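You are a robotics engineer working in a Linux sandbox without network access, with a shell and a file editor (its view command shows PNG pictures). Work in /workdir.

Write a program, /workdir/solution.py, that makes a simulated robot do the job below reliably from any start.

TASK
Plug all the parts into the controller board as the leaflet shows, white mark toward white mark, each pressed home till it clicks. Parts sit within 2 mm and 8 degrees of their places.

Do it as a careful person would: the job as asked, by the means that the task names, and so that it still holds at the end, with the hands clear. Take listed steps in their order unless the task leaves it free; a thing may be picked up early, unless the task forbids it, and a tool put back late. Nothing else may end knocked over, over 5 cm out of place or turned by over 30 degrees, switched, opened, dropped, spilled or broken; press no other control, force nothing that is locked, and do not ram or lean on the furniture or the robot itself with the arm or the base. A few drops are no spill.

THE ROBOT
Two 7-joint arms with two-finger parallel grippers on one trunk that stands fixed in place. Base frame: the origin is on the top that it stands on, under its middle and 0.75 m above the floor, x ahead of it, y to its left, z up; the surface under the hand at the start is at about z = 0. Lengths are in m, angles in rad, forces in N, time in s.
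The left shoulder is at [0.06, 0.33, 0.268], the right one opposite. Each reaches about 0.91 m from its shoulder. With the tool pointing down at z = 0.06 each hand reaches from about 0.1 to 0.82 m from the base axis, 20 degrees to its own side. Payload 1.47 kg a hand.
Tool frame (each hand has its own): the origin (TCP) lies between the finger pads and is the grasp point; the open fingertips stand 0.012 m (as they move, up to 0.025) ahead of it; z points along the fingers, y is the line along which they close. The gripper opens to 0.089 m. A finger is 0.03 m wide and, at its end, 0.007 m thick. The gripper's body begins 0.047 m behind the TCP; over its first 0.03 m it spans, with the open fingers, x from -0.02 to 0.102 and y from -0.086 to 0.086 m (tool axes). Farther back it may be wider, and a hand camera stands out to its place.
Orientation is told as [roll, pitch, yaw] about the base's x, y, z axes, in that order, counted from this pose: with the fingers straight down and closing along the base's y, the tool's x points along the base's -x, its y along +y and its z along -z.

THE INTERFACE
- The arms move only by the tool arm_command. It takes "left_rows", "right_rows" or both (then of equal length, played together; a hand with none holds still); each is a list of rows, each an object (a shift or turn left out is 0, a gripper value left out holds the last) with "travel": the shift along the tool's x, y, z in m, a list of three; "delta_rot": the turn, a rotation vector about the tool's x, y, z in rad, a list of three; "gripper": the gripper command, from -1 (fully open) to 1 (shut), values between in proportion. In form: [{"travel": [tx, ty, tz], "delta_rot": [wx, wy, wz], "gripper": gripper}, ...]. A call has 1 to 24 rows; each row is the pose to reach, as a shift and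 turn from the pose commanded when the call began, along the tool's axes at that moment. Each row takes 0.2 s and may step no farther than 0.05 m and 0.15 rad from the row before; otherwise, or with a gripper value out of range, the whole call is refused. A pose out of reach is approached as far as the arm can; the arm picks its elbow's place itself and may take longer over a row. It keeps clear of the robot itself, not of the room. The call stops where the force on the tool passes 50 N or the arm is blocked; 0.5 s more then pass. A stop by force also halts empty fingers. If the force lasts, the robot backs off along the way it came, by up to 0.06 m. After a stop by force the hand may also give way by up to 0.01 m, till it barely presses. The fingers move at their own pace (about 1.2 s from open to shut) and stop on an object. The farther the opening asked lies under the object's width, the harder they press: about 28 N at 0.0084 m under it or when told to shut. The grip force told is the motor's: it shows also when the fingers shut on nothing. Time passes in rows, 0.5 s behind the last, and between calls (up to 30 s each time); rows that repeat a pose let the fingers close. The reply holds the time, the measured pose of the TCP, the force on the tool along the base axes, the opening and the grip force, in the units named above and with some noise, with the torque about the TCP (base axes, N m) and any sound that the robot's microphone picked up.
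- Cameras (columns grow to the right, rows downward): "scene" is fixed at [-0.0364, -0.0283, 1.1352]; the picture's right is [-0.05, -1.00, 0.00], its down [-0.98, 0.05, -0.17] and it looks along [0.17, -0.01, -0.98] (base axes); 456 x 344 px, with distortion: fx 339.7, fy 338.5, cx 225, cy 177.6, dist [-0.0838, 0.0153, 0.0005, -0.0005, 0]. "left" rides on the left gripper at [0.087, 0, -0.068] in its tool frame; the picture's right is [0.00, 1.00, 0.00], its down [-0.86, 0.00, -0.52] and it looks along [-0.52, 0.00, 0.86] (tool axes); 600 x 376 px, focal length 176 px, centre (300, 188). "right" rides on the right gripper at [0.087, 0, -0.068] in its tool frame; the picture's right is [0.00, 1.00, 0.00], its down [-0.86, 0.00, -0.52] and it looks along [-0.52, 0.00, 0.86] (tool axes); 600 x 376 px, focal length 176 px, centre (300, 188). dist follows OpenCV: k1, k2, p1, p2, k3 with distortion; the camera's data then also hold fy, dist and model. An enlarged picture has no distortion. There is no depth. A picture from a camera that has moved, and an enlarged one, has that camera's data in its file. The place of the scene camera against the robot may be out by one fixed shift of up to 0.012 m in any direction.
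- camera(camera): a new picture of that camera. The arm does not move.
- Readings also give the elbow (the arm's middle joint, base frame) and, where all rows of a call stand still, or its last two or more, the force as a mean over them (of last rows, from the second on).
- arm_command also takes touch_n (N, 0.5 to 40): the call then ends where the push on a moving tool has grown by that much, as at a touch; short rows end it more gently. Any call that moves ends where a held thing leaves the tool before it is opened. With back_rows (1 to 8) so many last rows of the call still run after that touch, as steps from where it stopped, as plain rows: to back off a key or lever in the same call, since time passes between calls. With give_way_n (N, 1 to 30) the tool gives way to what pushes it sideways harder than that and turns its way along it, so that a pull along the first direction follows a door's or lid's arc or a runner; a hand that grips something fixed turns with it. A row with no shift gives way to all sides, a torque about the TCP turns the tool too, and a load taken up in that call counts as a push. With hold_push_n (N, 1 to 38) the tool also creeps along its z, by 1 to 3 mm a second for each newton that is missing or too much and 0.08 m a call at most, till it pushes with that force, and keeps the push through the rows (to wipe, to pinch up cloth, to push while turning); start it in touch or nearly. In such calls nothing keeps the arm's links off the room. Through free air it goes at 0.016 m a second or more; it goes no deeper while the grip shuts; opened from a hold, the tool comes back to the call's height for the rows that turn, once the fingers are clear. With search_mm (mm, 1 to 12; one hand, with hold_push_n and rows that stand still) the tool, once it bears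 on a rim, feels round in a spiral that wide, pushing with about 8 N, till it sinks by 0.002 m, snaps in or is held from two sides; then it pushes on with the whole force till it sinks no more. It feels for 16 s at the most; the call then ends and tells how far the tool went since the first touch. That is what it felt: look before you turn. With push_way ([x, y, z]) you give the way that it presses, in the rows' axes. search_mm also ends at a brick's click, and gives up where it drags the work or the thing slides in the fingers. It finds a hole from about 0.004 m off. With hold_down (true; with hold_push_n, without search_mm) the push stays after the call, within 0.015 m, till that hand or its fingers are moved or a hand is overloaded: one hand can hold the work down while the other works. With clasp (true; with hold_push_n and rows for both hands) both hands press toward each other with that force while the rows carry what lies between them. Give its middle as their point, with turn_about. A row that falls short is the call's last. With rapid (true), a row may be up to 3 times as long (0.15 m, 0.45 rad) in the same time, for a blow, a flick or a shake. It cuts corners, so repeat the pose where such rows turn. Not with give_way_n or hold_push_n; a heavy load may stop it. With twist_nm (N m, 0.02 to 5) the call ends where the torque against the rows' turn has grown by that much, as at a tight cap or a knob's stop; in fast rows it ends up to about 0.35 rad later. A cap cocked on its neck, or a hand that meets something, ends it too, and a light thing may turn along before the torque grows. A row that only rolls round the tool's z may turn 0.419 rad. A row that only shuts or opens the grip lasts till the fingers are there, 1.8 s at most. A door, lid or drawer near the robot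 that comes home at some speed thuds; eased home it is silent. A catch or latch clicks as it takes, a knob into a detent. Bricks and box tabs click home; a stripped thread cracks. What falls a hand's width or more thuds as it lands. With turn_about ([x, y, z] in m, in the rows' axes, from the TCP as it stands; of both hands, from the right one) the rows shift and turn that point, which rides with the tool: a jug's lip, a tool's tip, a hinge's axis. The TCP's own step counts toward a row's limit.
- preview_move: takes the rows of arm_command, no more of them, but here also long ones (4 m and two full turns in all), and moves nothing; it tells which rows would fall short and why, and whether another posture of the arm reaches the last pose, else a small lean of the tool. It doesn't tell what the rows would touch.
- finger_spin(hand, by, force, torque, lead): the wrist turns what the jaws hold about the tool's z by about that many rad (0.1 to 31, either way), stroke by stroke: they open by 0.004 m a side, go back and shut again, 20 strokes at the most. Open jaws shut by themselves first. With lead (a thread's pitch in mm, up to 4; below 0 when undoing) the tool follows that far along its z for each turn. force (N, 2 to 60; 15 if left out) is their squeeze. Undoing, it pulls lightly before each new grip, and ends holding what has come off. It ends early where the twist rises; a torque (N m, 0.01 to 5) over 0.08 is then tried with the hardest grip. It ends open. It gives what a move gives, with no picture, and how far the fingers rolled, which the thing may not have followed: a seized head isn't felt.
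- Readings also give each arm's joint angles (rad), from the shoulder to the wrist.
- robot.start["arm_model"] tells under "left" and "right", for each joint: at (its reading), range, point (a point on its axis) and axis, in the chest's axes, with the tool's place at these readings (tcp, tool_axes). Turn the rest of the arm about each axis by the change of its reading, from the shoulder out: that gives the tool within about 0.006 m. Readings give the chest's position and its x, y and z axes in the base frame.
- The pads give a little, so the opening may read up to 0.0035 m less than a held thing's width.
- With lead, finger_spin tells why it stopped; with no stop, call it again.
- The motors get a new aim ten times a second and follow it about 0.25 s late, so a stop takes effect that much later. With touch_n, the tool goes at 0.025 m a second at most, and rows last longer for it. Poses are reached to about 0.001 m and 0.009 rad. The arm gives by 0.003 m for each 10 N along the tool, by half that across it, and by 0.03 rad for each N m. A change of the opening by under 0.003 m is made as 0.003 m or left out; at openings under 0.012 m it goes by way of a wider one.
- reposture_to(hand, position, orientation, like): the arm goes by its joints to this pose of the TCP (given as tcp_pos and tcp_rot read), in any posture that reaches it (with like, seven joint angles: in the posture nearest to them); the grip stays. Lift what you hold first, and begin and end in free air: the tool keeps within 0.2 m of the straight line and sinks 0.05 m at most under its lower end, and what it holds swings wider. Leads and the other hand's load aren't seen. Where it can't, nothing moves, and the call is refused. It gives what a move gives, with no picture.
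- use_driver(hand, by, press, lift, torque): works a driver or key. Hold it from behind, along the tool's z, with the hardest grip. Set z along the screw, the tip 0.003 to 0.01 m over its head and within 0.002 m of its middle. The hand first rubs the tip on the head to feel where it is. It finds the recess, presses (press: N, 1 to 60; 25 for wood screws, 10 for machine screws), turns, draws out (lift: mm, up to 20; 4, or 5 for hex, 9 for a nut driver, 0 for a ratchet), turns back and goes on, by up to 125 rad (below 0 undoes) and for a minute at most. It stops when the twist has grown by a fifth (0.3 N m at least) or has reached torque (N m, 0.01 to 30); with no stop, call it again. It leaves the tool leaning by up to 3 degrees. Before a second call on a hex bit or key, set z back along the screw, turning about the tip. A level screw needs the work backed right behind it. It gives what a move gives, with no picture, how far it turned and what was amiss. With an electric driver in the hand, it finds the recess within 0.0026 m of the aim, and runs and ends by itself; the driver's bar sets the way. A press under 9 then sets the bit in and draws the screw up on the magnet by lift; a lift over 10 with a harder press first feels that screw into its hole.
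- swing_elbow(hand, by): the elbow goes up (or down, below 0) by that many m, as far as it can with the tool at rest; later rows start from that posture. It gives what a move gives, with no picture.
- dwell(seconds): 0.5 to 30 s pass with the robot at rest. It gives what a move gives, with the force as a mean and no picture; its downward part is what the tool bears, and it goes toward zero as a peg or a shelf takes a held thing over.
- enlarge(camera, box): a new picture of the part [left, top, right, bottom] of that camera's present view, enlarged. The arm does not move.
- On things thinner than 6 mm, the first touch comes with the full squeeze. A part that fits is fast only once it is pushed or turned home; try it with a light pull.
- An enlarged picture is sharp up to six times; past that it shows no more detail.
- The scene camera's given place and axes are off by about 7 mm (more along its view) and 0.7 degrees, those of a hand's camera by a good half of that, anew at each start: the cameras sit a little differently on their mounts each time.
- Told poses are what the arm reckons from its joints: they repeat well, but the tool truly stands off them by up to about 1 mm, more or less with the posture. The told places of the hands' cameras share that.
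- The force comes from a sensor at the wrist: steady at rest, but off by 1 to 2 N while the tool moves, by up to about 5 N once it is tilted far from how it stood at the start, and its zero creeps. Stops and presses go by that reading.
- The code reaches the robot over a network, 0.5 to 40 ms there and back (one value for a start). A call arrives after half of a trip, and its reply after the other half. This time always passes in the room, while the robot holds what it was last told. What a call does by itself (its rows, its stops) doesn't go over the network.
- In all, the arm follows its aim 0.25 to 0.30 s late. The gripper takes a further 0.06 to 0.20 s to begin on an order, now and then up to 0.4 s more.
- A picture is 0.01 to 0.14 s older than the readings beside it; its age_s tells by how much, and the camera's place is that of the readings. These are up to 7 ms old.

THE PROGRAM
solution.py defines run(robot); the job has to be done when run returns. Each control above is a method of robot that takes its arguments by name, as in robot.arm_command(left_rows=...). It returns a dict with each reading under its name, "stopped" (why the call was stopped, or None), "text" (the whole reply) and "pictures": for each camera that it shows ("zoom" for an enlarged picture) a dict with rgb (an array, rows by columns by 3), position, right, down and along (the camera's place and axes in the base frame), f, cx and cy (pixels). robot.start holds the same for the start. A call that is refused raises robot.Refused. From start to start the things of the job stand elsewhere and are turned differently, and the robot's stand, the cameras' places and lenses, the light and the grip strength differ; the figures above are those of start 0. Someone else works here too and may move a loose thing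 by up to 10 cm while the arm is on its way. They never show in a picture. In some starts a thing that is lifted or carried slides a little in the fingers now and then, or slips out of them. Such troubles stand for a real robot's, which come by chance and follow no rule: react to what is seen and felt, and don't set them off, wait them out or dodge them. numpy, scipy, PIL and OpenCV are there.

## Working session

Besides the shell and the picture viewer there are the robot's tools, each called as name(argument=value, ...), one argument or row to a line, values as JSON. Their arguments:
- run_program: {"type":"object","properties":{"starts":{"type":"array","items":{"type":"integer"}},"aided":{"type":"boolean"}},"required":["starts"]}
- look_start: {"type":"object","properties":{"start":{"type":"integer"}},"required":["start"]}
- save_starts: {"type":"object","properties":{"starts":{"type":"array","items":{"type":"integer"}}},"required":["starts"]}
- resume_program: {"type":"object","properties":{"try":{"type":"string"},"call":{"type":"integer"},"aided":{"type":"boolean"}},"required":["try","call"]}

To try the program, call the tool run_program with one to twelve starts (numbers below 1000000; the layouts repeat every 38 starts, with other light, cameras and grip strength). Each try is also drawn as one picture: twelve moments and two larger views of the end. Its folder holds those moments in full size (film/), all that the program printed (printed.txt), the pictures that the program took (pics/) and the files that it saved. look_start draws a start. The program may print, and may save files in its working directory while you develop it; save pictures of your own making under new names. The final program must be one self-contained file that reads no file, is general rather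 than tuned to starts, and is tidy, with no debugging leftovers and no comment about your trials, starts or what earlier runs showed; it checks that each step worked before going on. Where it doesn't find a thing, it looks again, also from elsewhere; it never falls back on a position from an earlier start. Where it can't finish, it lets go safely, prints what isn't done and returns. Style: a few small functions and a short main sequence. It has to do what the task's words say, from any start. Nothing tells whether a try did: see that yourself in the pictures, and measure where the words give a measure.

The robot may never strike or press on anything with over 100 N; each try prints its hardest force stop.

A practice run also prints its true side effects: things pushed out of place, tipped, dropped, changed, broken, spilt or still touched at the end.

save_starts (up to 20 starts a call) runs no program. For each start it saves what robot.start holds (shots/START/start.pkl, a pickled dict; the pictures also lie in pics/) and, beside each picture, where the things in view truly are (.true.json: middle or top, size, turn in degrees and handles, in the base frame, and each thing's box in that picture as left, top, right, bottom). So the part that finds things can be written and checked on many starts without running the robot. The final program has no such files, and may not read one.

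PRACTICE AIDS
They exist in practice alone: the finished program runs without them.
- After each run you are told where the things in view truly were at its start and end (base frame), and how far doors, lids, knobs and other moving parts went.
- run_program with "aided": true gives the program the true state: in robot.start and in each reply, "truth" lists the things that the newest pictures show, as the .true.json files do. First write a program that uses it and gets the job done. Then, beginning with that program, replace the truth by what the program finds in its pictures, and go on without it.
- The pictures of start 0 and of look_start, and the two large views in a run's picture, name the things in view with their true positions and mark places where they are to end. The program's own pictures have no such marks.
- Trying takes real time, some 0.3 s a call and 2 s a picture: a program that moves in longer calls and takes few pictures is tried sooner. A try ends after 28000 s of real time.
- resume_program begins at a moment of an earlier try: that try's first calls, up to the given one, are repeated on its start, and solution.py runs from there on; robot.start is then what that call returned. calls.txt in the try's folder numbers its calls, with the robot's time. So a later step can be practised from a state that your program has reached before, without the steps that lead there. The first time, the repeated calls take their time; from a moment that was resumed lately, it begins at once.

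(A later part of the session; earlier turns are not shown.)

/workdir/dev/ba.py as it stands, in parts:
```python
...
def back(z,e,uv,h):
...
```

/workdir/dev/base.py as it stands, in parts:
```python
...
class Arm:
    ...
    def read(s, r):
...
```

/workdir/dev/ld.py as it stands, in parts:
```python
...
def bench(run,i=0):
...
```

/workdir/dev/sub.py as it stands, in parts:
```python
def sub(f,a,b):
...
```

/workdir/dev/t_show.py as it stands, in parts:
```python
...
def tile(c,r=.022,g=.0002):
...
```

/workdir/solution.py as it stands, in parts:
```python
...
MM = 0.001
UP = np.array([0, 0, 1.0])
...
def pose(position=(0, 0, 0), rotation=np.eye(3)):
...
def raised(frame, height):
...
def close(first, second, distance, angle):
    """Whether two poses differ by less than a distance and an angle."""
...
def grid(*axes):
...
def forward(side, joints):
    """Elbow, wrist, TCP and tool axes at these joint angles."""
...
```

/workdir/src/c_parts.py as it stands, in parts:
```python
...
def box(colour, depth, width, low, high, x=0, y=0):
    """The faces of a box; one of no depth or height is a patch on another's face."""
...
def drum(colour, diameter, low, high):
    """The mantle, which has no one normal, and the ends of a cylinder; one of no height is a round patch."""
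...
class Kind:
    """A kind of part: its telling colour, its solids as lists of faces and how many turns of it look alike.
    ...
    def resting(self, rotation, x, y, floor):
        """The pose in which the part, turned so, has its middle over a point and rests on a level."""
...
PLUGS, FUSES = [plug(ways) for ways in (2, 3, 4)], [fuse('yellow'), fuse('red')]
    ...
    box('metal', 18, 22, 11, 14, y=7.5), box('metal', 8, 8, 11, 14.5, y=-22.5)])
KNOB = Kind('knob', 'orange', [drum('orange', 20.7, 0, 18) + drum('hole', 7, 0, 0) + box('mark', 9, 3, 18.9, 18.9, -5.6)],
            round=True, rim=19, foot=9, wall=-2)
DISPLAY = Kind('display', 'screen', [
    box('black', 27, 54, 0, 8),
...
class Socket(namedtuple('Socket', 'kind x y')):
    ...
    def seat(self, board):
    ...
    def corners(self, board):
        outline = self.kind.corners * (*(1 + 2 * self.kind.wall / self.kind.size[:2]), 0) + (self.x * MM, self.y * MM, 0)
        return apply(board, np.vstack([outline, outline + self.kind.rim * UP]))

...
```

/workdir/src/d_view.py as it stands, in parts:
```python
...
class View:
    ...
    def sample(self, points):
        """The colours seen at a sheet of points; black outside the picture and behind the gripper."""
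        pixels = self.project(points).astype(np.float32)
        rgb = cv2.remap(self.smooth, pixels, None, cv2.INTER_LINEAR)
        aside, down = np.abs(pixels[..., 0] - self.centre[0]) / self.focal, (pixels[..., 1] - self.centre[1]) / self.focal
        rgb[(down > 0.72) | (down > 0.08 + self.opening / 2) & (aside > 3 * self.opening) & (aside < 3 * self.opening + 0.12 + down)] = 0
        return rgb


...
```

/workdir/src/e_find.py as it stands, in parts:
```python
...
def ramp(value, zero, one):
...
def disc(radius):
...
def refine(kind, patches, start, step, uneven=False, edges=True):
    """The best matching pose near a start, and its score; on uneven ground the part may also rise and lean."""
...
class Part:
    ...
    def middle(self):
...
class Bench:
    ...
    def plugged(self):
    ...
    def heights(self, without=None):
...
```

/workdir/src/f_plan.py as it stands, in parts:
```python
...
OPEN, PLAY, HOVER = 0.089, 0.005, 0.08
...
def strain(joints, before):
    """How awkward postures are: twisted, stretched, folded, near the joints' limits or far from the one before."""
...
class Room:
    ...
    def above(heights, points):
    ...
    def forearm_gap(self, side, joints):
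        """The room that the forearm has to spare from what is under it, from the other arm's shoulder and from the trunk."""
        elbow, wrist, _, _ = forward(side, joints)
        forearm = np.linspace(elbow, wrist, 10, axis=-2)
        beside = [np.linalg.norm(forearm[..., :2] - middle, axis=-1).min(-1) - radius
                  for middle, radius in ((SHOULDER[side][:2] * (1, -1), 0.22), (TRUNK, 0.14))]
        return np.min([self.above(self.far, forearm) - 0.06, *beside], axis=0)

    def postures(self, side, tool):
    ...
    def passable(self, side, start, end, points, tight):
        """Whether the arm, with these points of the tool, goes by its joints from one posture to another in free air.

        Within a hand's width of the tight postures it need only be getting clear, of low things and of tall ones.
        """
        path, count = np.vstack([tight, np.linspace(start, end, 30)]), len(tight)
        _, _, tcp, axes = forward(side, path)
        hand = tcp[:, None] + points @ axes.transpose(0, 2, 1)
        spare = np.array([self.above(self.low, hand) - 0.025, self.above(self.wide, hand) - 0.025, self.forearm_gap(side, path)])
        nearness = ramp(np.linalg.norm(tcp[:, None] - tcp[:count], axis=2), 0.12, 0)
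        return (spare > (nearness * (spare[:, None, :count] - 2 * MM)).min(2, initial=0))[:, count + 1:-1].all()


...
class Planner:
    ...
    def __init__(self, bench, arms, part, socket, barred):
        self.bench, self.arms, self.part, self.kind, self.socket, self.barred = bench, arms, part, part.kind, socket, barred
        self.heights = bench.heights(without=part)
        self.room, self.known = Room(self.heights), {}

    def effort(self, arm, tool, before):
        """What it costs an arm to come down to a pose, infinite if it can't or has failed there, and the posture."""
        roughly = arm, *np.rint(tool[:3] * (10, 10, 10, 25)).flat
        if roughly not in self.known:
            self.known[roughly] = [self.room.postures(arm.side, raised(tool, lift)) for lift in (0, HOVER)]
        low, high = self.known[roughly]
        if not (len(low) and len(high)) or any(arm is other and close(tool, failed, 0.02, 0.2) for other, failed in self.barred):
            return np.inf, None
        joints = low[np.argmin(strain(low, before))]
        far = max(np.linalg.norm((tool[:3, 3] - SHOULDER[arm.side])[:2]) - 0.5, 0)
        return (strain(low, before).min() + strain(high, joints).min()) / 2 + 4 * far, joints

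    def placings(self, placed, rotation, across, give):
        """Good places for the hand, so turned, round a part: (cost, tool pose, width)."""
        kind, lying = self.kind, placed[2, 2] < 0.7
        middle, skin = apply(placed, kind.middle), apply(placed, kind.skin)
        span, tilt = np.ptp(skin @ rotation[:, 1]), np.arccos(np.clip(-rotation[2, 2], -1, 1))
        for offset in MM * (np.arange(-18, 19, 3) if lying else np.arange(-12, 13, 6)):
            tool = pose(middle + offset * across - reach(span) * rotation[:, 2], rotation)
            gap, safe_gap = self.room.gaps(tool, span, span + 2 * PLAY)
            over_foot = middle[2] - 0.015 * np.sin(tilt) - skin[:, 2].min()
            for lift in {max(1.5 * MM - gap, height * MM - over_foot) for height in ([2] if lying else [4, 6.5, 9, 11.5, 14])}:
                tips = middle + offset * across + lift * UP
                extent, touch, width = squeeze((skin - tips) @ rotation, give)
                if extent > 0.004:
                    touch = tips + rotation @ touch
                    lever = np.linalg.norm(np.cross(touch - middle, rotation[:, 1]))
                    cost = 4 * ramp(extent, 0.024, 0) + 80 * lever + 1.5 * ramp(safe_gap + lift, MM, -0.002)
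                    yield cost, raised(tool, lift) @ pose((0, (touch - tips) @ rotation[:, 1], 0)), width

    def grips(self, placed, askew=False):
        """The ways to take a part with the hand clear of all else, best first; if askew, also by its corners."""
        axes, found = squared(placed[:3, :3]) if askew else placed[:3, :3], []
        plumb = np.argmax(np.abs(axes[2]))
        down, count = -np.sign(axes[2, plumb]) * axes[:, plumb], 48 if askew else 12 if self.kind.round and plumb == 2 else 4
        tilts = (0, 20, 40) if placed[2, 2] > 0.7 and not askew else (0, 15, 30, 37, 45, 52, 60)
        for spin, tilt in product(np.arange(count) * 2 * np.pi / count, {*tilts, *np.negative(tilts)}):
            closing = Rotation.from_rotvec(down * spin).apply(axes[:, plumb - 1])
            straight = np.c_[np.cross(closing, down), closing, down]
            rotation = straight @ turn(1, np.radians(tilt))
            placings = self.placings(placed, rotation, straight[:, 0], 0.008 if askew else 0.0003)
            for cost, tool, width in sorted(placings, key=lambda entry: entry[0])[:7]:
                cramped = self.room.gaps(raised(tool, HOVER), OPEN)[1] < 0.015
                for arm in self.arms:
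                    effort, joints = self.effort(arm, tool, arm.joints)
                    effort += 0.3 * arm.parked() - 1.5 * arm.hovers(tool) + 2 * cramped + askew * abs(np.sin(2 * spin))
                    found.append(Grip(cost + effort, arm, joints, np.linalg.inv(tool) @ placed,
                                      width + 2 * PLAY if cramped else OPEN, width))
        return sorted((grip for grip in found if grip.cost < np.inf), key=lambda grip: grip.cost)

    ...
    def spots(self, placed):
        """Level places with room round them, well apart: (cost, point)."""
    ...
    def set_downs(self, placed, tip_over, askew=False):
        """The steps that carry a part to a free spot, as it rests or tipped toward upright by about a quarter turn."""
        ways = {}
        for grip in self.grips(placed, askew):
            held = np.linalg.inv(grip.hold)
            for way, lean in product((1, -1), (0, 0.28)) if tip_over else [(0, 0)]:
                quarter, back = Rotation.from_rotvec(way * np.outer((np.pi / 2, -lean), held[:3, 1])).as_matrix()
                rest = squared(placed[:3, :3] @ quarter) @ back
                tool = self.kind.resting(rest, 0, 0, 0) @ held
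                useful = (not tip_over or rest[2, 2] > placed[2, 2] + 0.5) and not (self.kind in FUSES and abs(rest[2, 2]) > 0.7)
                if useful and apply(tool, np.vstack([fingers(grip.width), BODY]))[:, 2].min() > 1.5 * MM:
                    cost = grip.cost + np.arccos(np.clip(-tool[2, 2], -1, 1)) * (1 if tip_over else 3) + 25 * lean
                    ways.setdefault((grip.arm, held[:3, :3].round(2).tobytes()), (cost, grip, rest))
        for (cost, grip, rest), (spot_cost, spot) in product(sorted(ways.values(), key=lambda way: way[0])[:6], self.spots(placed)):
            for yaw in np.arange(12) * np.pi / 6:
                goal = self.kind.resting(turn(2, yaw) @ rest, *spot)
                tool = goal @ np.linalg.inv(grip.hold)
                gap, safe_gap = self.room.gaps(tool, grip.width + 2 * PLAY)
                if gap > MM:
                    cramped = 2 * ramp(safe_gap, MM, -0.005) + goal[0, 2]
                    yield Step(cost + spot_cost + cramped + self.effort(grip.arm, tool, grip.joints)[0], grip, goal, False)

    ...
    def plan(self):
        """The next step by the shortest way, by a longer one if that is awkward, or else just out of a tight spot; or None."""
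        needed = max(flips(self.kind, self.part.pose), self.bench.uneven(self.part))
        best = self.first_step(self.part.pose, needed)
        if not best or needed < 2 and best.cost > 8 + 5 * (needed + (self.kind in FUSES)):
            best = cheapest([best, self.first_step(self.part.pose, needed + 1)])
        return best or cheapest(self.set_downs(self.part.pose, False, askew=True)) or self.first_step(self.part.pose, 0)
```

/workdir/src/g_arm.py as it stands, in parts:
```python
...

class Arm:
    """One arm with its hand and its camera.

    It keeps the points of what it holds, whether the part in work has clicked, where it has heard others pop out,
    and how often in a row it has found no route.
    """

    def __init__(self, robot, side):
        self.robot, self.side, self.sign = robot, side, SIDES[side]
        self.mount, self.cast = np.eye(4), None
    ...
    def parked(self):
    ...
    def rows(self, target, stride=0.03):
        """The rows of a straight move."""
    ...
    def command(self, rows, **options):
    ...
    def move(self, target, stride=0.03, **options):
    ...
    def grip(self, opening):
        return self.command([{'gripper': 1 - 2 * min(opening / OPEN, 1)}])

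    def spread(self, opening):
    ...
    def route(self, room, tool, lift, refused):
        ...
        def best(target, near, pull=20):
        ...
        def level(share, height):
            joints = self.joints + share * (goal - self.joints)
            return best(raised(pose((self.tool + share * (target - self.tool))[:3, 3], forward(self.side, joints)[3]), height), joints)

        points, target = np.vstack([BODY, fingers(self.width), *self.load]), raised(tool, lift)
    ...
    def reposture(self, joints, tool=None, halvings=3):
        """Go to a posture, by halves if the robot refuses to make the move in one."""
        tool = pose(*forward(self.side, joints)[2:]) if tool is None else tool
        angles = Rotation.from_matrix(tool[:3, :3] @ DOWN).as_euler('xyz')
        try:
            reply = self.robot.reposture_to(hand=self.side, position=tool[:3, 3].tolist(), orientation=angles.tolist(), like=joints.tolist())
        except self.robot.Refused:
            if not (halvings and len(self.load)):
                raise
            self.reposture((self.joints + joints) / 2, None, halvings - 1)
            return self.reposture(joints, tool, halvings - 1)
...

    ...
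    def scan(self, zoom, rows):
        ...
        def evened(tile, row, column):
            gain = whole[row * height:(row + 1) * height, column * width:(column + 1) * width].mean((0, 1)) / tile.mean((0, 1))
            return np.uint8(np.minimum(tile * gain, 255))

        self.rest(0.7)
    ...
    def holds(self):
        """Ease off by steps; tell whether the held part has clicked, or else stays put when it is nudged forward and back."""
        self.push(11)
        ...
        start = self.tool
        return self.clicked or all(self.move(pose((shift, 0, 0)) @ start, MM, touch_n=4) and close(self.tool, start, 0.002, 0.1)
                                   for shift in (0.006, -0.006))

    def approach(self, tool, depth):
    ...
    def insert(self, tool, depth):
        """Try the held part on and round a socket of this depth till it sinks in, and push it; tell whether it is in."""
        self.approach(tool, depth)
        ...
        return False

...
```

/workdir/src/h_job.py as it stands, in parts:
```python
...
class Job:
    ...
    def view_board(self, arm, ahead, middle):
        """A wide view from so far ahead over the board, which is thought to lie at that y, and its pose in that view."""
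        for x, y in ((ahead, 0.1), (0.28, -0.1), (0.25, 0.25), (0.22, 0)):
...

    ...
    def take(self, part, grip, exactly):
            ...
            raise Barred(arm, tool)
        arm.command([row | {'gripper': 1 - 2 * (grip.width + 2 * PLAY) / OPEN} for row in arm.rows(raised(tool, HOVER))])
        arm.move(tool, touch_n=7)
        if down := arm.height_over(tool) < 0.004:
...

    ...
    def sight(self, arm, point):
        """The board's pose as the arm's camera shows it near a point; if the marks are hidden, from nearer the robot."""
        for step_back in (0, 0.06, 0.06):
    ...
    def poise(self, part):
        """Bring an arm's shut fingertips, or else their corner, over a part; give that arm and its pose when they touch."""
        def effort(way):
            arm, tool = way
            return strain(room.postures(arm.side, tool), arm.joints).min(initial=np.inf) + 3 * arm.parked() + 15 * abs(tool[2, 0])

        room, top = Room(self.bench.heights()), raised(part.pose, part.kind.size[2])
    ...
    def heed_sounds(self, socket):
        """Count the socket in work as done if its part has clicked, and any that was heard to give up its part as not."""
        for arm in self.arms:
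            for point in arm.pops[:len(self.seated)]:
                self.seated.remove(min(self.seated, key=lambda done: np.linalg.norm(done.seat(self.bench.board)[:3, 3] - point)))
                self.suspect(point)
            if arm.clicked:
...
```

```bash
cd /workdir && sed -n 1,250p src/e_find.py
```

```text
# ---------------------------------------------------------------- telling colours

def ramp(value, zero, one):
    return np.clip((value - zero) / (one - zero), 0, 1)


def disc(radius):
    return cv2.getStructuringElement(cv2.MORPH_ELLIPSE, (2 * radius + 1,) * 2)


def white_balance(view, board):
    """The camera's colour cast, taken from the grey tray on both sides of the board."""
    spots = grid(np.r_[-0.1:0.1:0.004], np.r_[-0.35:-0.17:0.004, 0.17:0.35:0.004], [-0.012])[:, :, 0]
    rgb = view.sample(apply(board, spots))
    grey = np.median(rgb[rgb.any(2)], axis=0)
    return grey / grey.mean()


def surround(values, grain):
    """The median of values from 0 to 1.7 over a hand's width round each point of a flat picture."""
    coarse = cv2.resize(np.uint8(150 * values), None, fx=grain / 0.005, fy=grain / 0.005, interpolation=cv2.INTER_AREA)
    return cv2.resize(cv2.medianBlur(coarse, 25), values.shape[::-1]) / np.float32(150)


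def chroma(rgb):
    """The strength of colours, which glare leaves as it is."""
    return np.sqrt(np.ptp(rgb ** 2.2, axis=-1))


def board_green(view, board):
    """The strength of the board's own green in a view."""
    rgb = view.sample(apply(board, sheet(np.r_[BOARD_SIZE, 0] / -2, BOARD_SIZE // 0.005, 0.005))) / view.arm.cast / 255
    greens = chroma(rgb)[(rgb.argmax(2) == 1) & (np.ptp(rgb, axis=2) > 0.1)]
    return np.median(greens) if len(greens) else 0


def read_colours(rgb, grain, backdrop):
    """How much each point of a flat picture looks like each colour, like the tray and like the table (0 to 1).

    Green counts only where it is stronger than what is round it and than that of a backdrop.
    """
    hue, saturation, value = cv2.split(cv2.cvtColor(rgb, cv2.COLOR_RGB2HSV))
    tinted, shown = ramp(saturation, 0.07, 0.15), value > 0
    as_tray = np.where(shown, value * (1 + 0.38 * tinted), np.median(value[shown]) if shown.any() else 0.5)
    light, strength = np.maximum(surround(as_tray, grain), 0.15), chroma(rgb)
    bright, glaring = value / light, np.clip(0.95 / light, 1.06, 1.25)
    vivid = ramp(saturation, 0.1, 0.2) * ramp(saturation * bright, 0.04, 0.09)
    looks = {name: vivid * ramp(np.abs((hue - own + 180) % 360 - 180), 19, 9) for name, own in HUES.items()}
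    looks['green'] *= np.maximum(ramp(saturation * bright, 0.25, 0.36), ramp(saturation, 0.4, 0.52))
    looks['green'] *= ramp(strength / (np.maximum(surround(strength, grain), 1.1 * backdrop) + 0.01), 1.05, 1.3)
    looks['white'] = ramp(saturation, 0.18, 0.08) * ramp(bright, (1 + glaring) / 2, glaring)
    looks['black'] = ramp(bright, 0.85, 0.55) * ramp(saturation * bright, 0.09, 0.04)
    looks['tray'] = (1 - tinted) * ramp(bright, 0.55, 0.85) * (1 - looks['white'])
    looks['table'] = tinted * ramp(np.abs(hue - 142), 40, 25) * ramp(bright, 0.2, 0.35) * (1 - looks['green'])
    for name, channel, operation in ('mark', rgb.min(2), cv2.MORPH_TOPHAT), ('hole', value, cv2.MORPH_BLACKHAT):
        looks[name] = ramp(cv2.morphologyEx(channel / light, operation, disc(int(0.0045 / grain))), 0.05, 0.25)
    looks['mark'] = np.maximum(looks['mark'] * np.maximum(ramp(saturation, 0.5, 0.3), looks['yellow']), 0.35 * looks['white'])
    return {name: share * shown for name, share in looks.items()} | {'shown': shown}


def colour_scores(looks):
    """What a point adds to a match if the part shows this or that of COLOURS there."""
    white, black, tray, table = (looks[name] for name in ('white', 'black', 'tray', 'table'))
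    coloured, plain = np.max([looks[name] for name in HUES], axis=0), 0.3 * white - 0.7 * (tray + table)
    return np.stack([0 * white, *(1.4 * looks[name] - 0.4 * coloured + plain for name in HUES),
                     black - 0.6 * coloured - 0.7 * table - 0.35 * tray,
                     0.7 * white + 0.2 * black - 0.6 * coloured - 0.7 * table - 0.1 * tray,
                     *(coloured + plain + 2.6 * looks[name] - 0.8 for name in ('mark', 'hole'))]).astype(np.float32)


def edge_scores(rgb, grain):
    """What an outline adds to a match where it passes between two rows, and between two columns."""
    smooth = np.sqrt(cv2.GaussianBlur(rgb, (0, 0), max(0.3 * MM / grain, 0.6)))
    steps = np.array([np.abs(np.roll(smooth, -1, axis) - smooth).max(2) for axis in (0, 1)]) * MM / grain
    shown = cv2.erode(np.uint8(rgb.any(2)), disc(3))
    return (steps / (np.hypot(*steps) + 0.05) - 0.2) * shown * 4 * MM / grain


# ---------------------------------------------------------------- matching shapes to pictures

# The board's pose, and the corners and tints of the things that are known to be there.
Known = namedtuple('Known', 'board things')


class Patch:
    """What one view shows round a point, laid flat at that point's height and freed of its colour cast.

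    Within the outlines of known things, only other tints than their own count as seen.
    """

    def __init__(self, view, point, grain, known, size=(0.112, 0.112)):
        self.eye, self.grain, self.corner = view.camera()[:3, 3], grain, point - np.r_[size, 0] / 2
        self.shape, self.sharp = np.rint(np.divide(size, grain)).astype(int), grain < 0.5 * MM
        self.weight = (grain / MM) ** 2 * (self.eye[2] - point[2]) / np.linalg.norm(self.eye - point)
        self.rgb = np.float32(view.sample(sheet(self.corner, self.shape, grain)) / view.arm.cast / 255)
        backdrop, self.novel = np.zeros(self.shape, np.float32), np.ones(self.shape, np.float32)
        covered, window = self.cover(rectangle(known.board, BOARD_SIZE))
        backdrop[window] = covered * board_green(view, known.board)
        looks = read_colours(self.rgb, grain, backdrop)
        for corners, tints in known.things:
            covered, window = self.cover(corners)
            own, other = (np.max([looks[name][window] * (name in names) for name in HUES], axis=0)
                          for names in (tints, HUES.keys() - tints))
            self.novel[window] *= np.maximum(1 - covered, other - own)
        self.looks = {name: share * self.novel for name, share in looks.items()}

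    @cached_property
    def scores(self):
        return colour_scores(self.looks), edge_scores(self.rgb, self.grain) * self.novel

    def canvas(self, points):
        """A blank canvas round where some points show, its window in the patch, and the points on it in 1/16 cells."""
        rays = points - self.eye
        flat = (self.eye + rays * (self.corner[2] - self.eye[2]) / rays[:, 2:] - self.corner)[:, :2] / self.grain
        low, high = np.clip([flat.min(0) - 3, flat.max(0) + 4], [[0], [1]], [self.shape - 1, self.shape]).astype(int)
        return np.zeros(high - low, np.uint8), tuple(map(slice, low, high)), np.int32((flat - low)[:, ::-1] * 16)

    def cover(self, points):
        """Which cells of a window lie within the outline of some points or just beside it, and that window."""
        canvas, window, outline = self.canvas(points)
        return cv2.dilate(cv2.fillConvexPoly(canvas, cv2.convexHull(outline), 1, shift=4), disc(int(MM / self.grain))), window

    def draw(self, kind, placed):
        """The number of the face that the part, so placed, shows at each point of a window, and that window."""
        canvas, window, corners = self.canvas(apply(placed, kind.corners))
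        eye = (self.eye - placed[:3, 3]) @ placed[:3, :3]
        facing = ((eye - kind.corners[kind.ends[:-1]]) * kind.normals).sum(1) >= 0
        for face in np.argsort(-np.abs(kind.levels - eye[2]), kind='stable'):
            if facing[face]:
                outline = cv2.convexHull(corners[kind.ends[face]:kind.ends[face + 1]])
                cv2.fillConvexPoly(canvas, outline, int(face) + 1, shift=4)
        return canvas, (slice(None), *window)

    def score(self, kind, placed, edges):
        """What speaks for the part being so placed, less what speaks against it, in square mm; edges have a weight.

        A patch that isn't sharp may miss the marks on a part's top, so it favours the part being the right way up.
        """
        canvas, window = self.draw(kind, placed)
        areas, (across, along) = (scores[window] for scores in self.scores)
        total = np.take_along_axis(areas, kind.colours[canvas][None], 0).sum()
        if edges:
            total += edges * (across[:-1][np.diff(canvas, axis=0) > 0].sum() + along[:, :-1][np.diff(canvas) > 0].sum())
        return self.weight * total - 30 * (placed[2, 2] < -0.7 and not self.sharp)

    def belief(self, kind, placed):
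        """How well the part, so placed, matches and stands out from what is round it; 1 or more if it is plainly there."""
        inside, (canvas, window) = np.zeros(self.shape, np.uint8), self.draw(kind, placed)
        inside[window[1:]] = canvas
        ring = cv2.dilate(inside, disc(int(0.006 / self.grain))) * (cv2.dilate(inside, disc(int(0.002 / self.grain))) == 0) > 0
        clutter = np.max([self.looks[name][ring] for name in HUES if name != 'green'], axis=0).sum()
        telling = max(self.novel[inside > 0].sum() / (np.count_nonzero(inside) + 1), 0.35)
        return self.score(kind, placed, 1) / (kind.area * telling) - 2 * clutter / (self.looks['shown'][ring].sum() + 1)


def lowest(cost, count, step, enough):
    """The minimum of a function of so many values that lies near zero, sought in steps till the gain is small enough."""
    return minimize(cost, np.zeros(count), method='Nelder-Mead', options={
        'initial_simplex': step * np.eye(count + 1, count, -1), 'xatol': step / 10, 'fatol': enough})


def refine(kind, patches, start, step, uneven=False, edges=True):
    """The best matching pose near a start, and its score; on uneven ground the part may also rise and lean."""
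    middle = apply(start, kind.middle)

    def moved(values):
        x, y, yaw, z, *lean = np.r_[values, np.zeros(3)][:6] * MM
        return (pose(middle + (x, y, z), Rotation.from_rotvec(50 * np.r_[lean, yaw]).as_matrix()) @ pose(-middle) @ start)

    def cost(values):
        scores = [patch.score(kind, moved(values), edges * (2 if patch.sharp else 1)) for patch in patches]
        return 0.6 * (values[3:] ** 2).sum() - np.mean(scores)

    found = lowest(cost, 6 if uneven else 3, step, 10)
    return -found.fun, moved(found.x)


def aim_mark(kind, view, placed, slack=0):
    """An upright round part's pose, within so many mm, that lays the patches on its top on a view's edges; None if unclear."""
    def cost(values):
        light = np.sqrt(view.sample(apply(nudged(placed, values * (MM, MM, 0.1)), pairs)).min(2), dtype=float)
        return -np.abs(np.diff(light)).sum()

    pairs = [point + 0.3 * MM * np.cross(end - start, [UP, -UP]) / np.linalg.norm(end - start)
             for colour, corners, normal in kind.faces if colour != kind.colour and normal[2] > 0
             for start, end in pairwise([*corners, corners[0]])
             for point in np.linspace(start, end, int(np.linalg.norm(end - start) / (0.3 * MM)))]
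    steps = np.arange(-slack, slack + 0.1, 0.5)
    start = min(grid(steps, steps, steps[::2] / 2).reshape(-1, 3), key=cost)
    best = start + lowest(lambda values: cost(start + values), 3, 0.4, 1).x
    if min(cost(best + (0, 0, yaw)) for yaw in (-1.4, 1.4)) > cost(best) + 35:
        return nudged(placed, best * (MM, MM, 0.1))


def match(kind, patches, spot, floor):
    """The ways in which a part may rest with its telling colour over a spot: (score, pose), best first."""
    def spun(rest, over, count):
        rotations = turn(2, np.arange(count) * 2 * np.pi / count) @ rest
        return [kind.resting(rotation, *(over - rotation @ (kind.spot - kind.middle))[:2], floor) for rotation in rotations]

    def best_turns(rest, over):
        scores = [(sum(patch.score(kind, guess, 0) for patch in patches), guess) for guess in spun(rest, over, 24)]
        return [guess for _, guess in distinct(kind, scores)]

    rough = []
    for rest in kind.rests:
        _, centred = refine(kind, patches, best_turns(rest, spot)[0], 4, edges=False)
        guesses = best_turns(rest, apply(centred, kind.spot))[:12 if kind.round else 3]
        rough += [refine(kind, patches, guess, 2, edges=kind.round) for guess in guesses]
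    fine = distinct(kind, [refine(kind, patches, placed, 1.5) for _, placed in sorted(rough, key=lambda entry: -entry[0])[:6]])
    return distinct(kind, fine + [refine(kind, patches, guess, 2) for (_, placed), count in zip(fine, (4, 2))
                                  for guess in spun(placed[:3, :3], apply(placed, kind.spot), count)[1:]])


def distinct(kind, matches):
    kept = []
    for score, placed in sorted(matches, key=lambda entry: -entry[0]):
        if not any(kind.alike(placed, other) for _, other in kept):
            kept.append((score, placed))
    return kept


# ---------------------------------------------------------------- the map of the table

CORNER, CELLS = np.array([-0.15, -1.0, 0]), (1000, 2000)
TRAY_SIZE, TRAY_FLOOR, TRAY_RIM = np.array([0.277, 0.84]), 0.005, 0.009
HOLDERS = [(0, -0.2155), (-0.0845, -0.3645)]
TRUNK = (-0.03, 0)
ROBOT_FEET = [((0.06, 0.33), 0.075, 0.34), ((0.06, -0.33), 0.075, 0.34), (TRUNK, 0.07, 1.0), ((0.03, 0), 0.055, 0.11)]


def cells(points):
    """The map's row and column under each point."""
    index = np.clip(np.rint((points[..., :2] - CORNER[:2]) / MM).astype(int), 0, np.subtract(CELLS, 1))
    return index[..., 0], index[..., 1]


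def stamp(heights, points, height):
    """Raise the map to a height within the outline of some points."""
    outline = cv2.convexHull(np.c_[cells(points)[::-1]].astype(np.int32))
    left, top, width, depth = cv2.boundingRect(outline)
    window = heights[top:top + depth, left:left + width]
    np.maximum(window, cv2.fillConvexPoly(np.zeros_like(window), outline - (left, top), height), out=window)


def rectangle(frame, size, middle=(0, 0)):
    return apply(frame, np.c_[middle + np.array([(1, 1), (1, -1), (-1, -1), (-1, 1)]) * size / 2, np.zeros(4)])


def find_tray(table, board):
```

```bash
cd /workdir && sed -n 251,460p src/e_find.py
```

```text
    """The pose at which the tray's outline has the table's colour just outside it and not just inside."""
    def outline(size):
        corners = rectangle(np.eye(4), size)
        return np.linspace(corners, np.roll(corners, 1, axis=0), 60).reshape(-1, 3)

    def contrast(frame):
        return table[cells(apply(frame, outer))].mean() - table[cells(apply(frame, inner))].mean()

    outer, inner, tray = outline(TRAY_SIZE + 0.006), outline(TRAY_SIZE - 0.006), board
    for step, count in ((0.004, 6), (0.001, 3)):
        steps = step * np.arange(-count, count + 1)
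        tray = max((nudged(tray, (x, y, 2 * yaw)) for x, y, yaw in product(steps, repeat=3)), key=contrast)
    return tray


def overview(view, height, known):
    """The colours that a view shows at each second cell of the map."""
    return Patch(view, CORNER + (*np.multiply(CELLS, MM / 2), height), 2 * MM, known, np.multiply(CELLS, MM)).looks


def map_ground(views, board):
    """The heights of the tray and the robot's feet, those of what stands about, and where table or tray lie open."""
    table = [overview(view, 0.004, Known(board, []))['table'] for view in views]
    table = np.float32([cv2.resize(cv2.blur(share, (3, 3)), CELLS[::-1]) for share in table])
    tray = find_tray(table.mean(0), board)
    ground = np.zeros(CELLS, np.float32)
    stamp(ground, rectangle(tray, TRAY_SIZE + 0.002), TRAY_RIM)
    level = cv2.morphologyEx(np.uint8(table.max(0) > 0.6), cv2.MORPH_OPEN, disc(4)) | (ground > 0)
    labels = cv2.connectedComponents(level)[1]
    level = cv2.morphologyEx(np.uint8(labels == labels[cells(tray[:3, 3])]), cv2.MORPH_CLOSE, disc(28))
    ground[cv2.erode(np.uint8(ground > 0), np.ones((15, 15), np.uint8)) > 0] = TRAY_FLOOR
    for holder in HOLDERS:
        stamp(ground, rectangle(tray, (0.013, 0.037), holder), 0.017)
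    for middle, radius, height in ROBOT_FEET:
        stamp(ground, middle + radius * turn(2, np.arange(24) * np.pi / 12)[:, :2, 0], height)
    # What else stands on the table is taken for a steep slope that goes on rising away from the robot.
    standing = cv2.fillConvexPoly(np.zeros_like(level), cv2.convexHull(cv2.findNonZero(level)), 1) > level
    standing = cv2.morphologyEx(np.uint8(standing), cv2.MORPH_OPEN, disc(12))
    depth = cv2.distanceTransform(standing, cv2.DIST_L2, 3)
    far = cells(tray[:3, 3])[0]
    depth[far:] = np.maximum.accumulate(standing[far:]).cumsum(0)
    slopes = np.float32(np.minimum(2 * MM * depth + 0.01 * (depth > 0), 0.28))
    return ground, slopes, (level > 0) & (np.maximum(ground, slopes) < 0.02)


def colour_spots(views, colours, allowed, height, known):
    """The middles of the blobs of some colours, where no view shows bare ground; steep views count most."""
    points = sheet(CORNER + height * UP, np.array(CELLS) // 2, 2 * MM)
    shares, total, bare = dict.fromkeys(colours, 0), 1e-6, 0
    for view in views:
        looks, rays = overview(view, height, known), view.camera()[:3, 3] - points
        weight = (rays[..., 2] / np.linalg.norm(rays, axis=2)) ** 4
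        shares = {colour: share + weight * looks[colour] for colour, share in shares.items()}
        total += weight * np.maximum(looks['shown'], 0.2)
        bare = np.maximum(bare, cv2.erode(looks['table'] + looks['tray'], disc(1)))
    for colour, share in shares.items():
        blobs = cv2.GaussianBlur(share / total * (1 - 0.7 * bare), (0, 0), 3)
        peaks = np.argwhere((blobs == cv2.dilate(blobs, disc(9))) & (blobs > 0.1) & allowed[::2, ::2])
        for peak in sorted(peaks, key=lambda peak: -blobs[tuple(peak)])[:10]:
            near = tuple(np.clip(peak + grid(*[np.arange(-12, 13)] * 2).reshape(-1, 2), 0, np.subtract(blobs.shape, 1)).T)
            yield colour, np.average(points[near], 0, np.maximum(blobs[near] - blobs[tuple(peak)] / 2, 0))


def nearest_patches(views, spot, known):
    """The patches round a spot of the three nearest views that show it."""
    clear = [view for view in views if view.sample(sheet(spot - (0.01, 0.01, 0), (2, 2), 0.02)).any(2).all()]
    clear.sort(key=lambda view: np.linalg.norm(view.camera()[:3, 3] - spot))
    return [Patch(view, spot, 0.7 * MM, known) for view in clear[:3]]


class Part:
    """A part as last seen: its pose, how much better that matched than others, the views of it and how many were close.

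    Its visits are the poses in which a hand has set out to take it.
    """

    def __init__(self, kind, placed):
        self.kind, self.pose, self.margin, self.patches, self.looks, self.visits = kind, placed, 0, [], 0, []

    def middle(self):
        return apply(self.pose, self.kind.middle)

    def corners(self):
        return apply(self.pose, self.kind.corners)

    def near(self, other):
        return np.linalg.norm((self.middle() - other.middle())[:2]) < 0.024


def share_out(sightings, kinds):
    """One part for each of the listed kinds, so chosen among (score, part) that they match best in all."""
    sites = {}
    for score, part in sorted(sightings, key=lambda entry: -entry[0]):
        site = sites.setdefault(next((first for first in sites if part.near(first)), part), {})
        site.setdefault(part.kind, (score, part))
    table = [[site.get(kind, (0, None)) for kind in kinds] for site in sites.values()]
    scores = np.reshape([[score for score, _ in row] for row in table], (len(table), len(kinds)))
    return [table[i][j][1] for i, j in zip(*linear_sum_assignment(-scores)) if scores[i, j]]


class Bench:
    """The map of what stands on the table, with the board and the parts as last seen."""

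    def __init__(self, ground, slopes, level, board, seated):
        self.ground, self.slopes, self.level, self.seated, self.loose = ground, slopes, level, seated, []
        self.place(board)

    def place(self, board):
        self.board, self.fixed = board, self.ground.copy()
        stamp(self.fixed, rectangle(board, BOARD_SIZE), BOARD_TOP)
        for socket in SOCKETS:
            stamp(self.fixed, socket.corners(board), BOARD_TOP + socket.kind.rim)

    def plugged(self):
        return [Part(socket.kind, socket.seat(self.board)) for socket in self.seated]

    def missing(self):
        needed = Counter(socket.kind for socket in SOCKETS if socket not in self.seated)
        return needed - Counter(part.kind for part in self.loose)

    def known(self, loose=()):
        """The board with its screws and sockets, the parts in them and these loose ones."""
        return Known(self.board, [(rectangle(self.board, 0.024, screw), {'yellow', 'orange'}) for screw in SCREWS]
                     + [(socket.corners(self.board), socket.tints()) for socket in SOCKETS]
                     + [(part.corners(), part.kind.tints) for part in [*self.plugged(), *loose]])

    def heights(self, without=None):
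        heights = np.maximum(self.fixed, self.slopes)
        for part in self.loose + self.plugged():
            if part is not without:
                stamp(heights, part.corners(), part.corners()[:, 2].max())
        return heights

    def ground_under(self, kind, placed, margin):
        """The heights under a part and a margin round it."""
        spots = kind.middle + (kind.size / 2 + margin) * grid(*[np.linspace(-1, 1, 15)] * 3).reshape(-1, 3)
        return self.fixed[cells(apply(placed, spots))]

    def uneven(self, part):
        """Whether a part may be leaning on something."""
        heights = self.ground_under(part.kind, part.pose, MM)
        in_holder = part.kind in FUSES and part.pose[2, 2] > 0.9 and not self.on_board(part.middle())
        return not in_holder and (np.ptp(heights) > MM or heights.max() > BOARD_TOP + MM)

    def on_board(self, point):
        return (self.fixed > self.ground)[cells(point)]

    def identify(self, kind, patches, spot, guesses=()):
        """How a part of this kind may rest near a spot, on the ground or on a socket's rim: (score, pose), best first."""
        heights = self.ground_under(kind, pose(spot), 0.008 * (kind in FUSES and not self.on_board(spot)))
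        floors = {min(np.percentile(heights, 30), 0.021)}
        if self.on_board(spot) and heights.max() > BOARD_TOP + MM:
            floors = {BOARD_TOP, min(heights.max(), 0.028)}
        matches = distinct(kind, [entry for floor in floors for entry in match(kind, patches, spot, floor)])
        if self.uneven(Part(kind, matches[0][1])):
            starts = [*guesses, *(placed for _, placed in matches[:4])]
            matches = distinct(kind, matches + [refine(kind, patches, placed, 2, True) for placed in starts])
        return matches

    def sightings(self, views, allowed, height, also):
        """The missing parts that two or more views show and none denies, as (score, part).

        They are sought at about a height, by their telling colours and also by some others that they may have.
        """
        tells, known = {kind: {kind.colour} | kind.tints & also for kind in self.missing()}, self.known(self.loose)
        for colour, spot in colour_spots(views, set().union(*tells.values()), allowed, height, known):
            patches = nearest_patches(views, spot, known)
            for kind in tells if len(patches) > 1 else []:
                if colour in tells[kind]:
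                    part = Part(kind, self.identify(kind, patches, spot)[0][1])
                    beliefs = [patch.belief(kind, part.pose) for patch in patches]
                    if np.mean(beliefs) > 0.4 and min(beliefs) > -0.2:
                        part.patches = patches if self.on_board(spot) else []
                        yield np.mean(beliefs) * kind.area, part

    def seek(self, views):
        """Add the missing parts that the views show: in the open, else on the board, else at the foot of other things."""
        on_board = self.fixed > self.ground
        ahead = cv2.dilate(np.uint8(self.level), np.ones((161, 1), np.uint8)) > 0
        about = (ahead | (self.slopes > 0)) & (self.slopes < 0.1) & (self.ground < 0.02)
        for allowed, height, also in ((self.level & ~on_board, 0.012, set()), (on_board, 0.033, {'black'}),
                                      (about & ~on_board, 0.012, {'black'})):
            if kinds := list(self.missing().elements()):
                self.loose += share_out(self.sightings(views, allowed, height, also), kinds)
        footprints = np.zeros(CELLS, np.uint8)
        for part in self.loose:
            stamp(footprints, part.corners(), 1)
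        self.slopes = np.minimum(self.slopes, 2 * MM * np.maximum(cv2.distanceTransform(1 - footprints, cv2.DIST_L2, 3) - 10, 0))

    def inspect(self, part, view):
        """Fit a part anew with one more close view; tell whether that view shows it."""
        spot = apply(part.pose, part.kind.spot)
        part.patches = [Patch(view, spot, 0.4 * MM, self.known()), *part.patches[:3]]
        fits = [[refine(part.kind, [patch], placed, 1) for patch in part.patches]
                for _, placed in self.identify(part.kind, part.patches, spot, [part.pose])[:6]]
        (best, part.pose), *others = distinct(part.kind, [(np.mean([score for score, _ in fit]), fit[0][1]) for fit in fits])
        part.margin = best - max((score for score, _ in others), default=0)
        if part.kind in DIALS and part.pose[2, 2] > 0.9:
            aimed = aim_mark(part.kind, view, part.pose)
            part.pose, part.margin = (part.pose, 0) if aimed is None else (aimed, part.margin)
        part.looks += 1
        beliefs = [patch.belief(part.kind, part.pose) for patch in part.patches]
        return np.mean(beliefs) > 0.4 and beliefs[0] > -0.05

    def doubtful(self, part):
        """Whether a part needs another close view, from elsewhere."""
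        unsure_of_mark = part.kind not in FUSES and part.pose[2, 2] > 0.7 and part.margin < 100
        return part.looks < (3 if part.margin < 40 else 2 if unsure_of_mark or self.uneven(part) else 1)
```

```bash
cd /workdir && cp -r src /tmp/src_before_tidy && cat > /tmp/tidy.py <<'EOF'
exec(open('dev/sub.py').read())
sub('c_parts.py', """KNOB = Kind('knob', 'orange', [drum('orange', 20.7, 0, 18) + drum('hole', 7, 0, 0) + box('mark', 9, 3, 18.9, 18.9, -5.6)],
            round=True, rim=19, foot=9, wall=-2)""", """KNOB = Kind('knob', 'orange', [
    drum('orange', 20.7, 0, 18) + drum('hole', 7, 0, 0) + box('mark', 9, 3, 18.9, 18.9, -5.6)],
    round=True, rim=19, foot=9, wall=-2)""")
sub('c_parts.py', """        outline = self.kind.corners * (*(1 + 2 * self.kind.wall / self.kind.size[:2]), 0) + (self.x * MM, self.y * MM, 0)
""", """        widening = 1 + 2 * self.kind.wall / self.kind.size[:2]
        outline = self.kind.corners * (*widening, 0) + (self.x * MM, self.y * MM, 0)
""")
sub('d_view.py', """        aside, down = np.abs(pixels[..., 0] - self.centre[0]) / self.focal, (pixels[..., 1] - self.centre[1]) / self.focal
        rgb[(down > 0.72) | (down > 0.08 + self.opening / 2) & (aside > 3 * self.opening) & (aside < 3 * self.opening + 0.12 + down)] = 0
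""", """        aside = np.abs(pixels[..., 0] - self.centre[0]) / self.focal - 3 * self.opening
        down = (pixels[..., 1] - self.centre[1]) / self.focal
        rgb[(down > 0.72) | (down > 0.08 + self.opening / 2) & (aside > 0) & (aside < 0.12 + down)] = 0
""")
sub('e_find.py', """    looks['mark'] = np.maximum(looks['mark'] * np.maximum(ramp(saturation, 0.5, 0.3), looks['yellow']), 0.35 * looks['white'])
""", """    pale = np.maximum(ramp(saturation, 0.5, 0.3), looks['yellow'])
    looks['mark'] = np.maximum(looks['mark'] * pale, 0.35 * looks['white'])
""")
sub('e_find.py', """        return cv2.dilate(cv2.fillConvexPoly(canvas, cv2.convexHull(outline), 1, shift=4), disc(int(MM / self.grain))), window
""", """        cv2.fillConvexPoly(canvas, cv2.convexHull(outline), 1, shift=4)
        return cv2.dilate(canvas, disc(int(MM / self.grain))), window
""")
sub('e_find.py', '''"""How well the part, so placed, matches and stands out from what is round it; 1 or more if it is plainly there."""''',
 '''"""How well the part, so placed, matches and stands out from what is round it; 1 means plainly there."""''')
sub('e_find.py', """        ring = cv2.dilate(inside, disc(int(0.006 / self.grain))) * (cv2.dilate(inside, disc(int(0.002 / self.grain))) == 0) > 0
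""", """        ring = np.greater(*(cv2.dilate(inside, disc(int(width / self.grain))) > 0 for width in (0.006, 0.002)))
""")
sub('e_find.py', '''"""The minimum of a function of so many values that lies near zero, sought in steps till the gain is small enough."""''',
 '''"""The minimum near zero of a function of so many values, sought in steps till the gain is small enough."""''')
sub('e_find.py', """        return (pose(middle + (x, y, z), Rotation.from_rotvec(50 * np.r_[lean, yaw]).as_matrix()) @ pose(-middle) @ start)
""", """        rotation = Rotation.from_rotvec(50 * np.r_[lean, yaw]).as_matrix()
        return pose(middle + (x, y, z), rotation) @ pose(-middle) @ start
""")
sub('e_find.py', '''"""An upright round part's pose, within so many mm, that lays the patches on its top on a view's edges; None if unclear."""''',
 '''"""An upright round part's pose, within so many mm, that lays its top's patches on a view's edges; or None."""''')
sub('e_find.py', """        return [kind.resting(rotation, *(over - rotation @ (kind.spot - kind.middle))[:2], floor) for rotation in rotations]
""", """        return [kind.resting(rotation, *(over - rotation @ (kind.spot - kind.middle))[:2], floor)
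                for rotation in rotations]
""")
sub('e_find.py', """    fine = distinct(kind, [refine(kind, patches, placed, 1.5) for _, placed in sorted(rough, key=lambda entry: -entry[0])[:6]])
""", """    fine = distinct(kind, [refine(kind, patches, placed, 1.5) for _, placed in best_first(rough)[:6]])
""")
sub('e_find.py', """def distinct(kind, matches):
    kept = []
    for score, placed in sorted(matches, key=lambda entry: -entry[0]):
""", """def best_first(scored):
    return sorted(scored, key=lambda entry: -entry[0])


def distinct(kind, matches):
    kept = []
    for score, placed in best_first(matches):
""")
sub('e_find.py', "for score, part in sorted(sightings, key=lambda entry: -entry[0]):", "for score, part in best_first(sightings):")
sub('e_find.py', """            near = tuple(np.clip(peak + grid(*[np.arange(-12, 13)] * 2).reshape(-1, 2), 0, np.subtract(blobs.shape, 1)).T)
""", """            near = peak + grid(*[np.arange(-12, 13)] * 2).reshape(-1, 2)
            near = tuple(np.clip(near, 0, np.subtract(blobs.shape, 1)).T)
""")
sub('e_find.py', '''"""How a part of this kind may rest near a spot, on the ground or on a socket's rim: (score, pose), best first."""''',
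 '''"""How such a part may rest near a spot, on the ground or on a socket's rim: (score, pose), best first."""''')
sub('e_find.py', '''"""Add the missing parts that the views show: in the open, else on the board, else at the foot of other things."""''',
 '''"""Add the missing parts that the views show: in the open, else on the board, else next to other things."""''')
sub('e_find.py', """        self.slopes = np.minimum(self.slopes, 2 * MM * np.maximum(cv2.distanceTransform(1 - footprints, cv2.DIST_L2, 3) - 10, 0))
""", """        distance = cv2.distanceTransform(1 - footprints, cv2.DIST_L2, 3)
        self.slopes = np.minimum(self.slopes, 2 * MM * np.maximum(distance - 10, 0))
""")
sub('e_find.py', """        (best, part.pose), *others = distinct(part.kind, [(np.mean([score for score, _ in fit]), fit[0][1]) for fit in fits])
""", """        matches = [(np.mean([score for score, _ in fit]), fit[0][1]) for fit in fits]
        (best, part.pose), *others = distinct(part.kind, matches)
""")
sub('f_plan.py', '''"""The room that the forearm has to spare from what is under it, from the other arm's shoulder and from the trunk."""''',
 '''"""The room that the forearm has to spare from what is under it, the other arm's shoulder and the trunk."""''')
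sub('f_plan.py', """        spare = np.array([self.above(self.low, hand) - 0.025, self.above(self.wide, hand) - 0.025, self.forearm_gap(side, path)])
""", """        spare = np.array([self.above(self.low, hand) - 0.025, self.above(self.wide, hand) - 0.025,
                          self.forearm_gap(side, path)])
""")
sub('f_plan.py', """        self.bench, self.arms, self.part, self.kind, self.socket, self.barred = bench, arms, part, part.kind, socket, barred
        self.heights = bench.heights(without=part)
""", """        self.bench, self.arms, self.socket, self.barred = bench, arms, socket, barred
        self.part, self.kind, self.heights = part, part.kind, bench.heights(without=part)
""")
sub('f_plan.py', """        if not (len(low) and len(high)) or any(arm is other and close(tool, failed, 0.02, 0.2) for other, failed in self.barred):
""", """        barred = any(arm is other and close(tool, failed, 0.02, 0.2) for other, failed in self.barred)
        if barred or not (len(low) and len(high)):
""")
sub('f_plan.py', """            for lift in {max(1.5 * MM - gap, height * MM - over_foot) for height in ([2] if lying else [4, 6.5, 9, 11.5, 14])}:
""", """            for lift in {max(1.5 * MM - gap, height * MM - over_foot) for height in heights}:
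""")
sub('f_plan.py', """        for offset in MM * (np.arange(-18, 19, 3) if lying else np.arange(-12, 13, 6)):
""", """        offsets, heights = (np.arange(-18, 19, 3), [2]) if lying else (np.arange(-12, 13, 6), [4, 6.5, 9, 11.5, 14])
        for offset in MM * offsets:
""")
sub('f_plan.py', """        down, count = -np.sign(axes[2, plumb]) * axes[:, plumb], 48 if askew else 12 if self.kind.round and plumb == 2 else 4
""", """        down = -np.sign(axes[2, plumb]) * axes[:, plumb]
        count = 48 if askew else 12 if self.kind.round and plumb == 2 else 4
""")
sub('f_plan.py', """                useful = (not tip_over or rest[2, 2] > placed[2, 2] + 0.5) and not (self.kind in FUSES and abs(rest[2, 2]) > 0.7)
""", """                wobbly = self.kind in FUSES and abs(rest[2, 2]) > 0.7
                useful = not wobbly and (not tip_over or rest[2, 2] > placed[2, 2] + 0.5)
""")
sub('f_plan.py', """        for (cost, grip, rest), (spot_cost, spot) in product(sorted(ways.values(), key=lambda way: way[0])[:6], self.spots(placed)):
""", """        ways = sorted(ways.values(), key=lambda way: way[0])[:6]
        for (cost, grip, rest), (spot_cost, spot) in product(ways, self.spots(placed)):
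""")
sub('f_plan.py', '''"""The next step by the shortest way, by a longer one if that is awkward, or else just out of a tight spot; or None."""''',
 '''"""The next step by the shortest way, by a longer one if that is awkward, or just out of a tight spot."""''')
sub('g_arm.py', """            return best(raised(pose((self.tool + share * (target - self.tool))[:3, 3], forward(self.side, joints)[3]), height), joints)
""", """            position = (self.tool + share * (target - self.tool))[:3, 3] + height * UP
            return best(pose(position, forward(self.side, joints)[3]), joints)
""")
sub('g_arm.py', """            reply = self.robot.reposture_to(hand=self.side, position=tool[:3, 3].tolist(), orientation=angles.tolist(), like=joints.tolist())
""", """            reply = self.robot.reposture_to(hand=self.side, position=tool[:3, 3].tolist(), orientation=angles.tolist(),
                                            like=joints.tolist())
""")
sub('g_arm.py', """            gain = whole[row * height:(row + 1) * height, column * width:(column + 1) * width].mean((0, 1)) / tile.mean((0, 1))
            return np.uint8(np.minimum(tile * gain, 255))
""", """            section = whole[row * height:(row + 1) * height, column * width:(column + 1) * width]
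            return np.uint8(np.minimum(tile * (section.mean((0, 1)) / tile.mean((0, 1))), 255))
""")
sub('g_arm.py', '''"""Ease off by steps; tell whether the held part has clicked, or else stays put when it is nudged forward and back."""''',
 '''"""Ease off by steps; tell whether the held part has clicked, or else stays put when nudged to and fro."""''')
sub('g_arm.py', """        return self.clicked or all(self.move(pose((shift, 0, 0)) @ start, MM, touch_n=4) and close(self.tool, start, 0.002, 0.1)
                                   for shift in (0.006, -0.006))
""", """        return self.clicked or all(self.move(pose((shift, 0, 0)) @ start, MM, touch_n=4)
                                   and close(self.tool, start, 0.002, 0.1) for shift in (0.006, -0.006))
""")
sub('g_arm.py', '''"""Try the held part on and round a socket of this depth till it sinks in, and push it; tell whether it is in."""''',
 '''"""Try the held part on and round a socket of this depth till it sinks, and push it; tell if it is in."""''')
sub('h_job.py', '''"""A wide view from so far ahead over the board, which is thought to lie at that y, and its pose in that view."""''',
 '''"""A wide view from so far ahead over the board, thought to lie at that y, and its pose in that view."""''')
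sub('h_job.py', """        arm.command([row | {'gripper': 1 - 2 * (grip.width + 2 * PLAY) / OPEN} for row in arm.rows(raised(tool, HOVER))])
""", """        arm.command([row | jaws(grip.width + 2 * PLAY) for row in arm.rows(raised(tool, HOVER))])
""")
sub('g_arm.py', """        return self.command([{'gripper': 1 - 2 * min(opening / OPEN, 1)}])
""", """        return self.command([jaws(opening)])
""")
sub('g_arm.py', '''class Arm:
''', '''def jaws(opening):
    """The row that sets the fingers to an opening."""
    return {'gripper': 1 - 2 * min(opening / OPEN, 1)}


class Arm:
''')
sub('h_job.py', '''"""The board's pose as the arm's camera shows it near a point; if the marks are hidden, from nearer the robot."""''',
 '''"""The board's pose as the arm's camera shows it near a point; if the marks are hidden, from farther back."""''')
sub('h_job.py', '''"""Bring an arm's shut fingertips, or else their corner, over a part; give that arm and its pose when they touch."""''',
 '''"""Bring an arm's shut fingertips, or their corner, over a part; give that arm and its pose as they touch."""''')
sub('h_job.py', """            return strain(room.postures(arm.side, tool), arm.joints).min(initial=np.inf) + 3 * arm.parked() + 15 * abs(tool[2, 0])
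""", """            strains = strain(room.postures(arm.side, tool), arm.joints)
            return strains.min(initial=np.inf) + 3 * arm.parked() + 15 * abs(tool[2, 0])
""")
sub('h_job.py', '''"""Count the socket in work as done if its part has clicked, and any that was heard to give up its part as not."""''',
 '''"""Count the socket in work as done if its part has clicked, and any whose part has popped out as not."""''')
sub('h_job.py', """                self.seated.remove(min(self.seated, key=lambda done: np.linalg.norm(done.seat(self.bench.board)[:3, 3] - point)))
""", """                self.seated.pop(np.argmin([np.linalg.norm(part.middle() - point) for part in self.bench.plugged()]))
""")
EOF
python /tmp/tidy.py && ./mk.sh && awk 'length($0)>120{print FILENAME":"FNR": "$0}' src/*.py; python -m pyflakes solution.py 2>&1 | head; ls dev; cat /tmp/t3.py | head -40
```

```text
1670 solution.py
src/f_plan.py:238:                     yield Step(cost + spot_cost + cramped + self.effort(grip.arm, tool, grip.joints)[0], grip, goal, False)
python3.13: No module named pyflakes
ba.py
ba2.py
base.py
carry.py
col.py
dims.py
e1.py
e2.py
e3.py
e4.py
e5.py
ed.py
epi.py
hooks.py
ins.py
k1.py
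kin.py
ld.py
mont.py
s1.py
sock.py
sock2.py
sub.py
t_all.py
t_caught.py
t_close.py
t_cr.py
t_drop.py
t_elbow.py
t_elbow2.py
t_far.py
t_force.py
t_fp.py
t_held.py
t_held2.py
t_joint.py
t_loop.py
t_map.py
t_near.py
t_plan.py
t_press.py
t_ref.py
t_replay.py
t_round.py
t_route.py
t_search.py
t_seek.py
t_show.py
t_single.py
t_width.py
t_yaw.py
x1.py
x2.py
x3.py
x4.py
x5.py
x6.py
x7.py
exec(open('/workdir/dev/ld.py').read())
import re
# from every logged posture (with noise), is there a route home?
rng=np.random.default_rng(0); bad=n=0
for r in sys.argv[1:]:
    b=bench(r+'/'); b.loose=[]; b.seated=list(SOCKETS); room=Room(b.heights()); neg=0
    L=re.findall(r'rep (\w) \[(.*?)\] F \[.*?\] w (\S+) +\[(.*?)\]',open(f'/workdir/runs/{r}/log.txt').read())
    for s,p,w,q in L:
        side={'l':'left','r':'right'}[s]; q=np.array(q.split(),float)
        neg+=room.forearm_gap(side,q)<0
        if room.forearm_gap(side,q)>.02 and rng.random()>.08: continue
        a=arm_at(side,q,float(w)/1e3); n+=1
        if not a.route(room,a.home,0,[]): bad+=1; print(r,s,p,q,a.tool[:3,3]*1e3,room.forearm_gap(side,q),room.gaps(a.tool,a.width),flush=True)
    print(r,len(L),'neg',neg,flush=True)
print(n,bad)
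```

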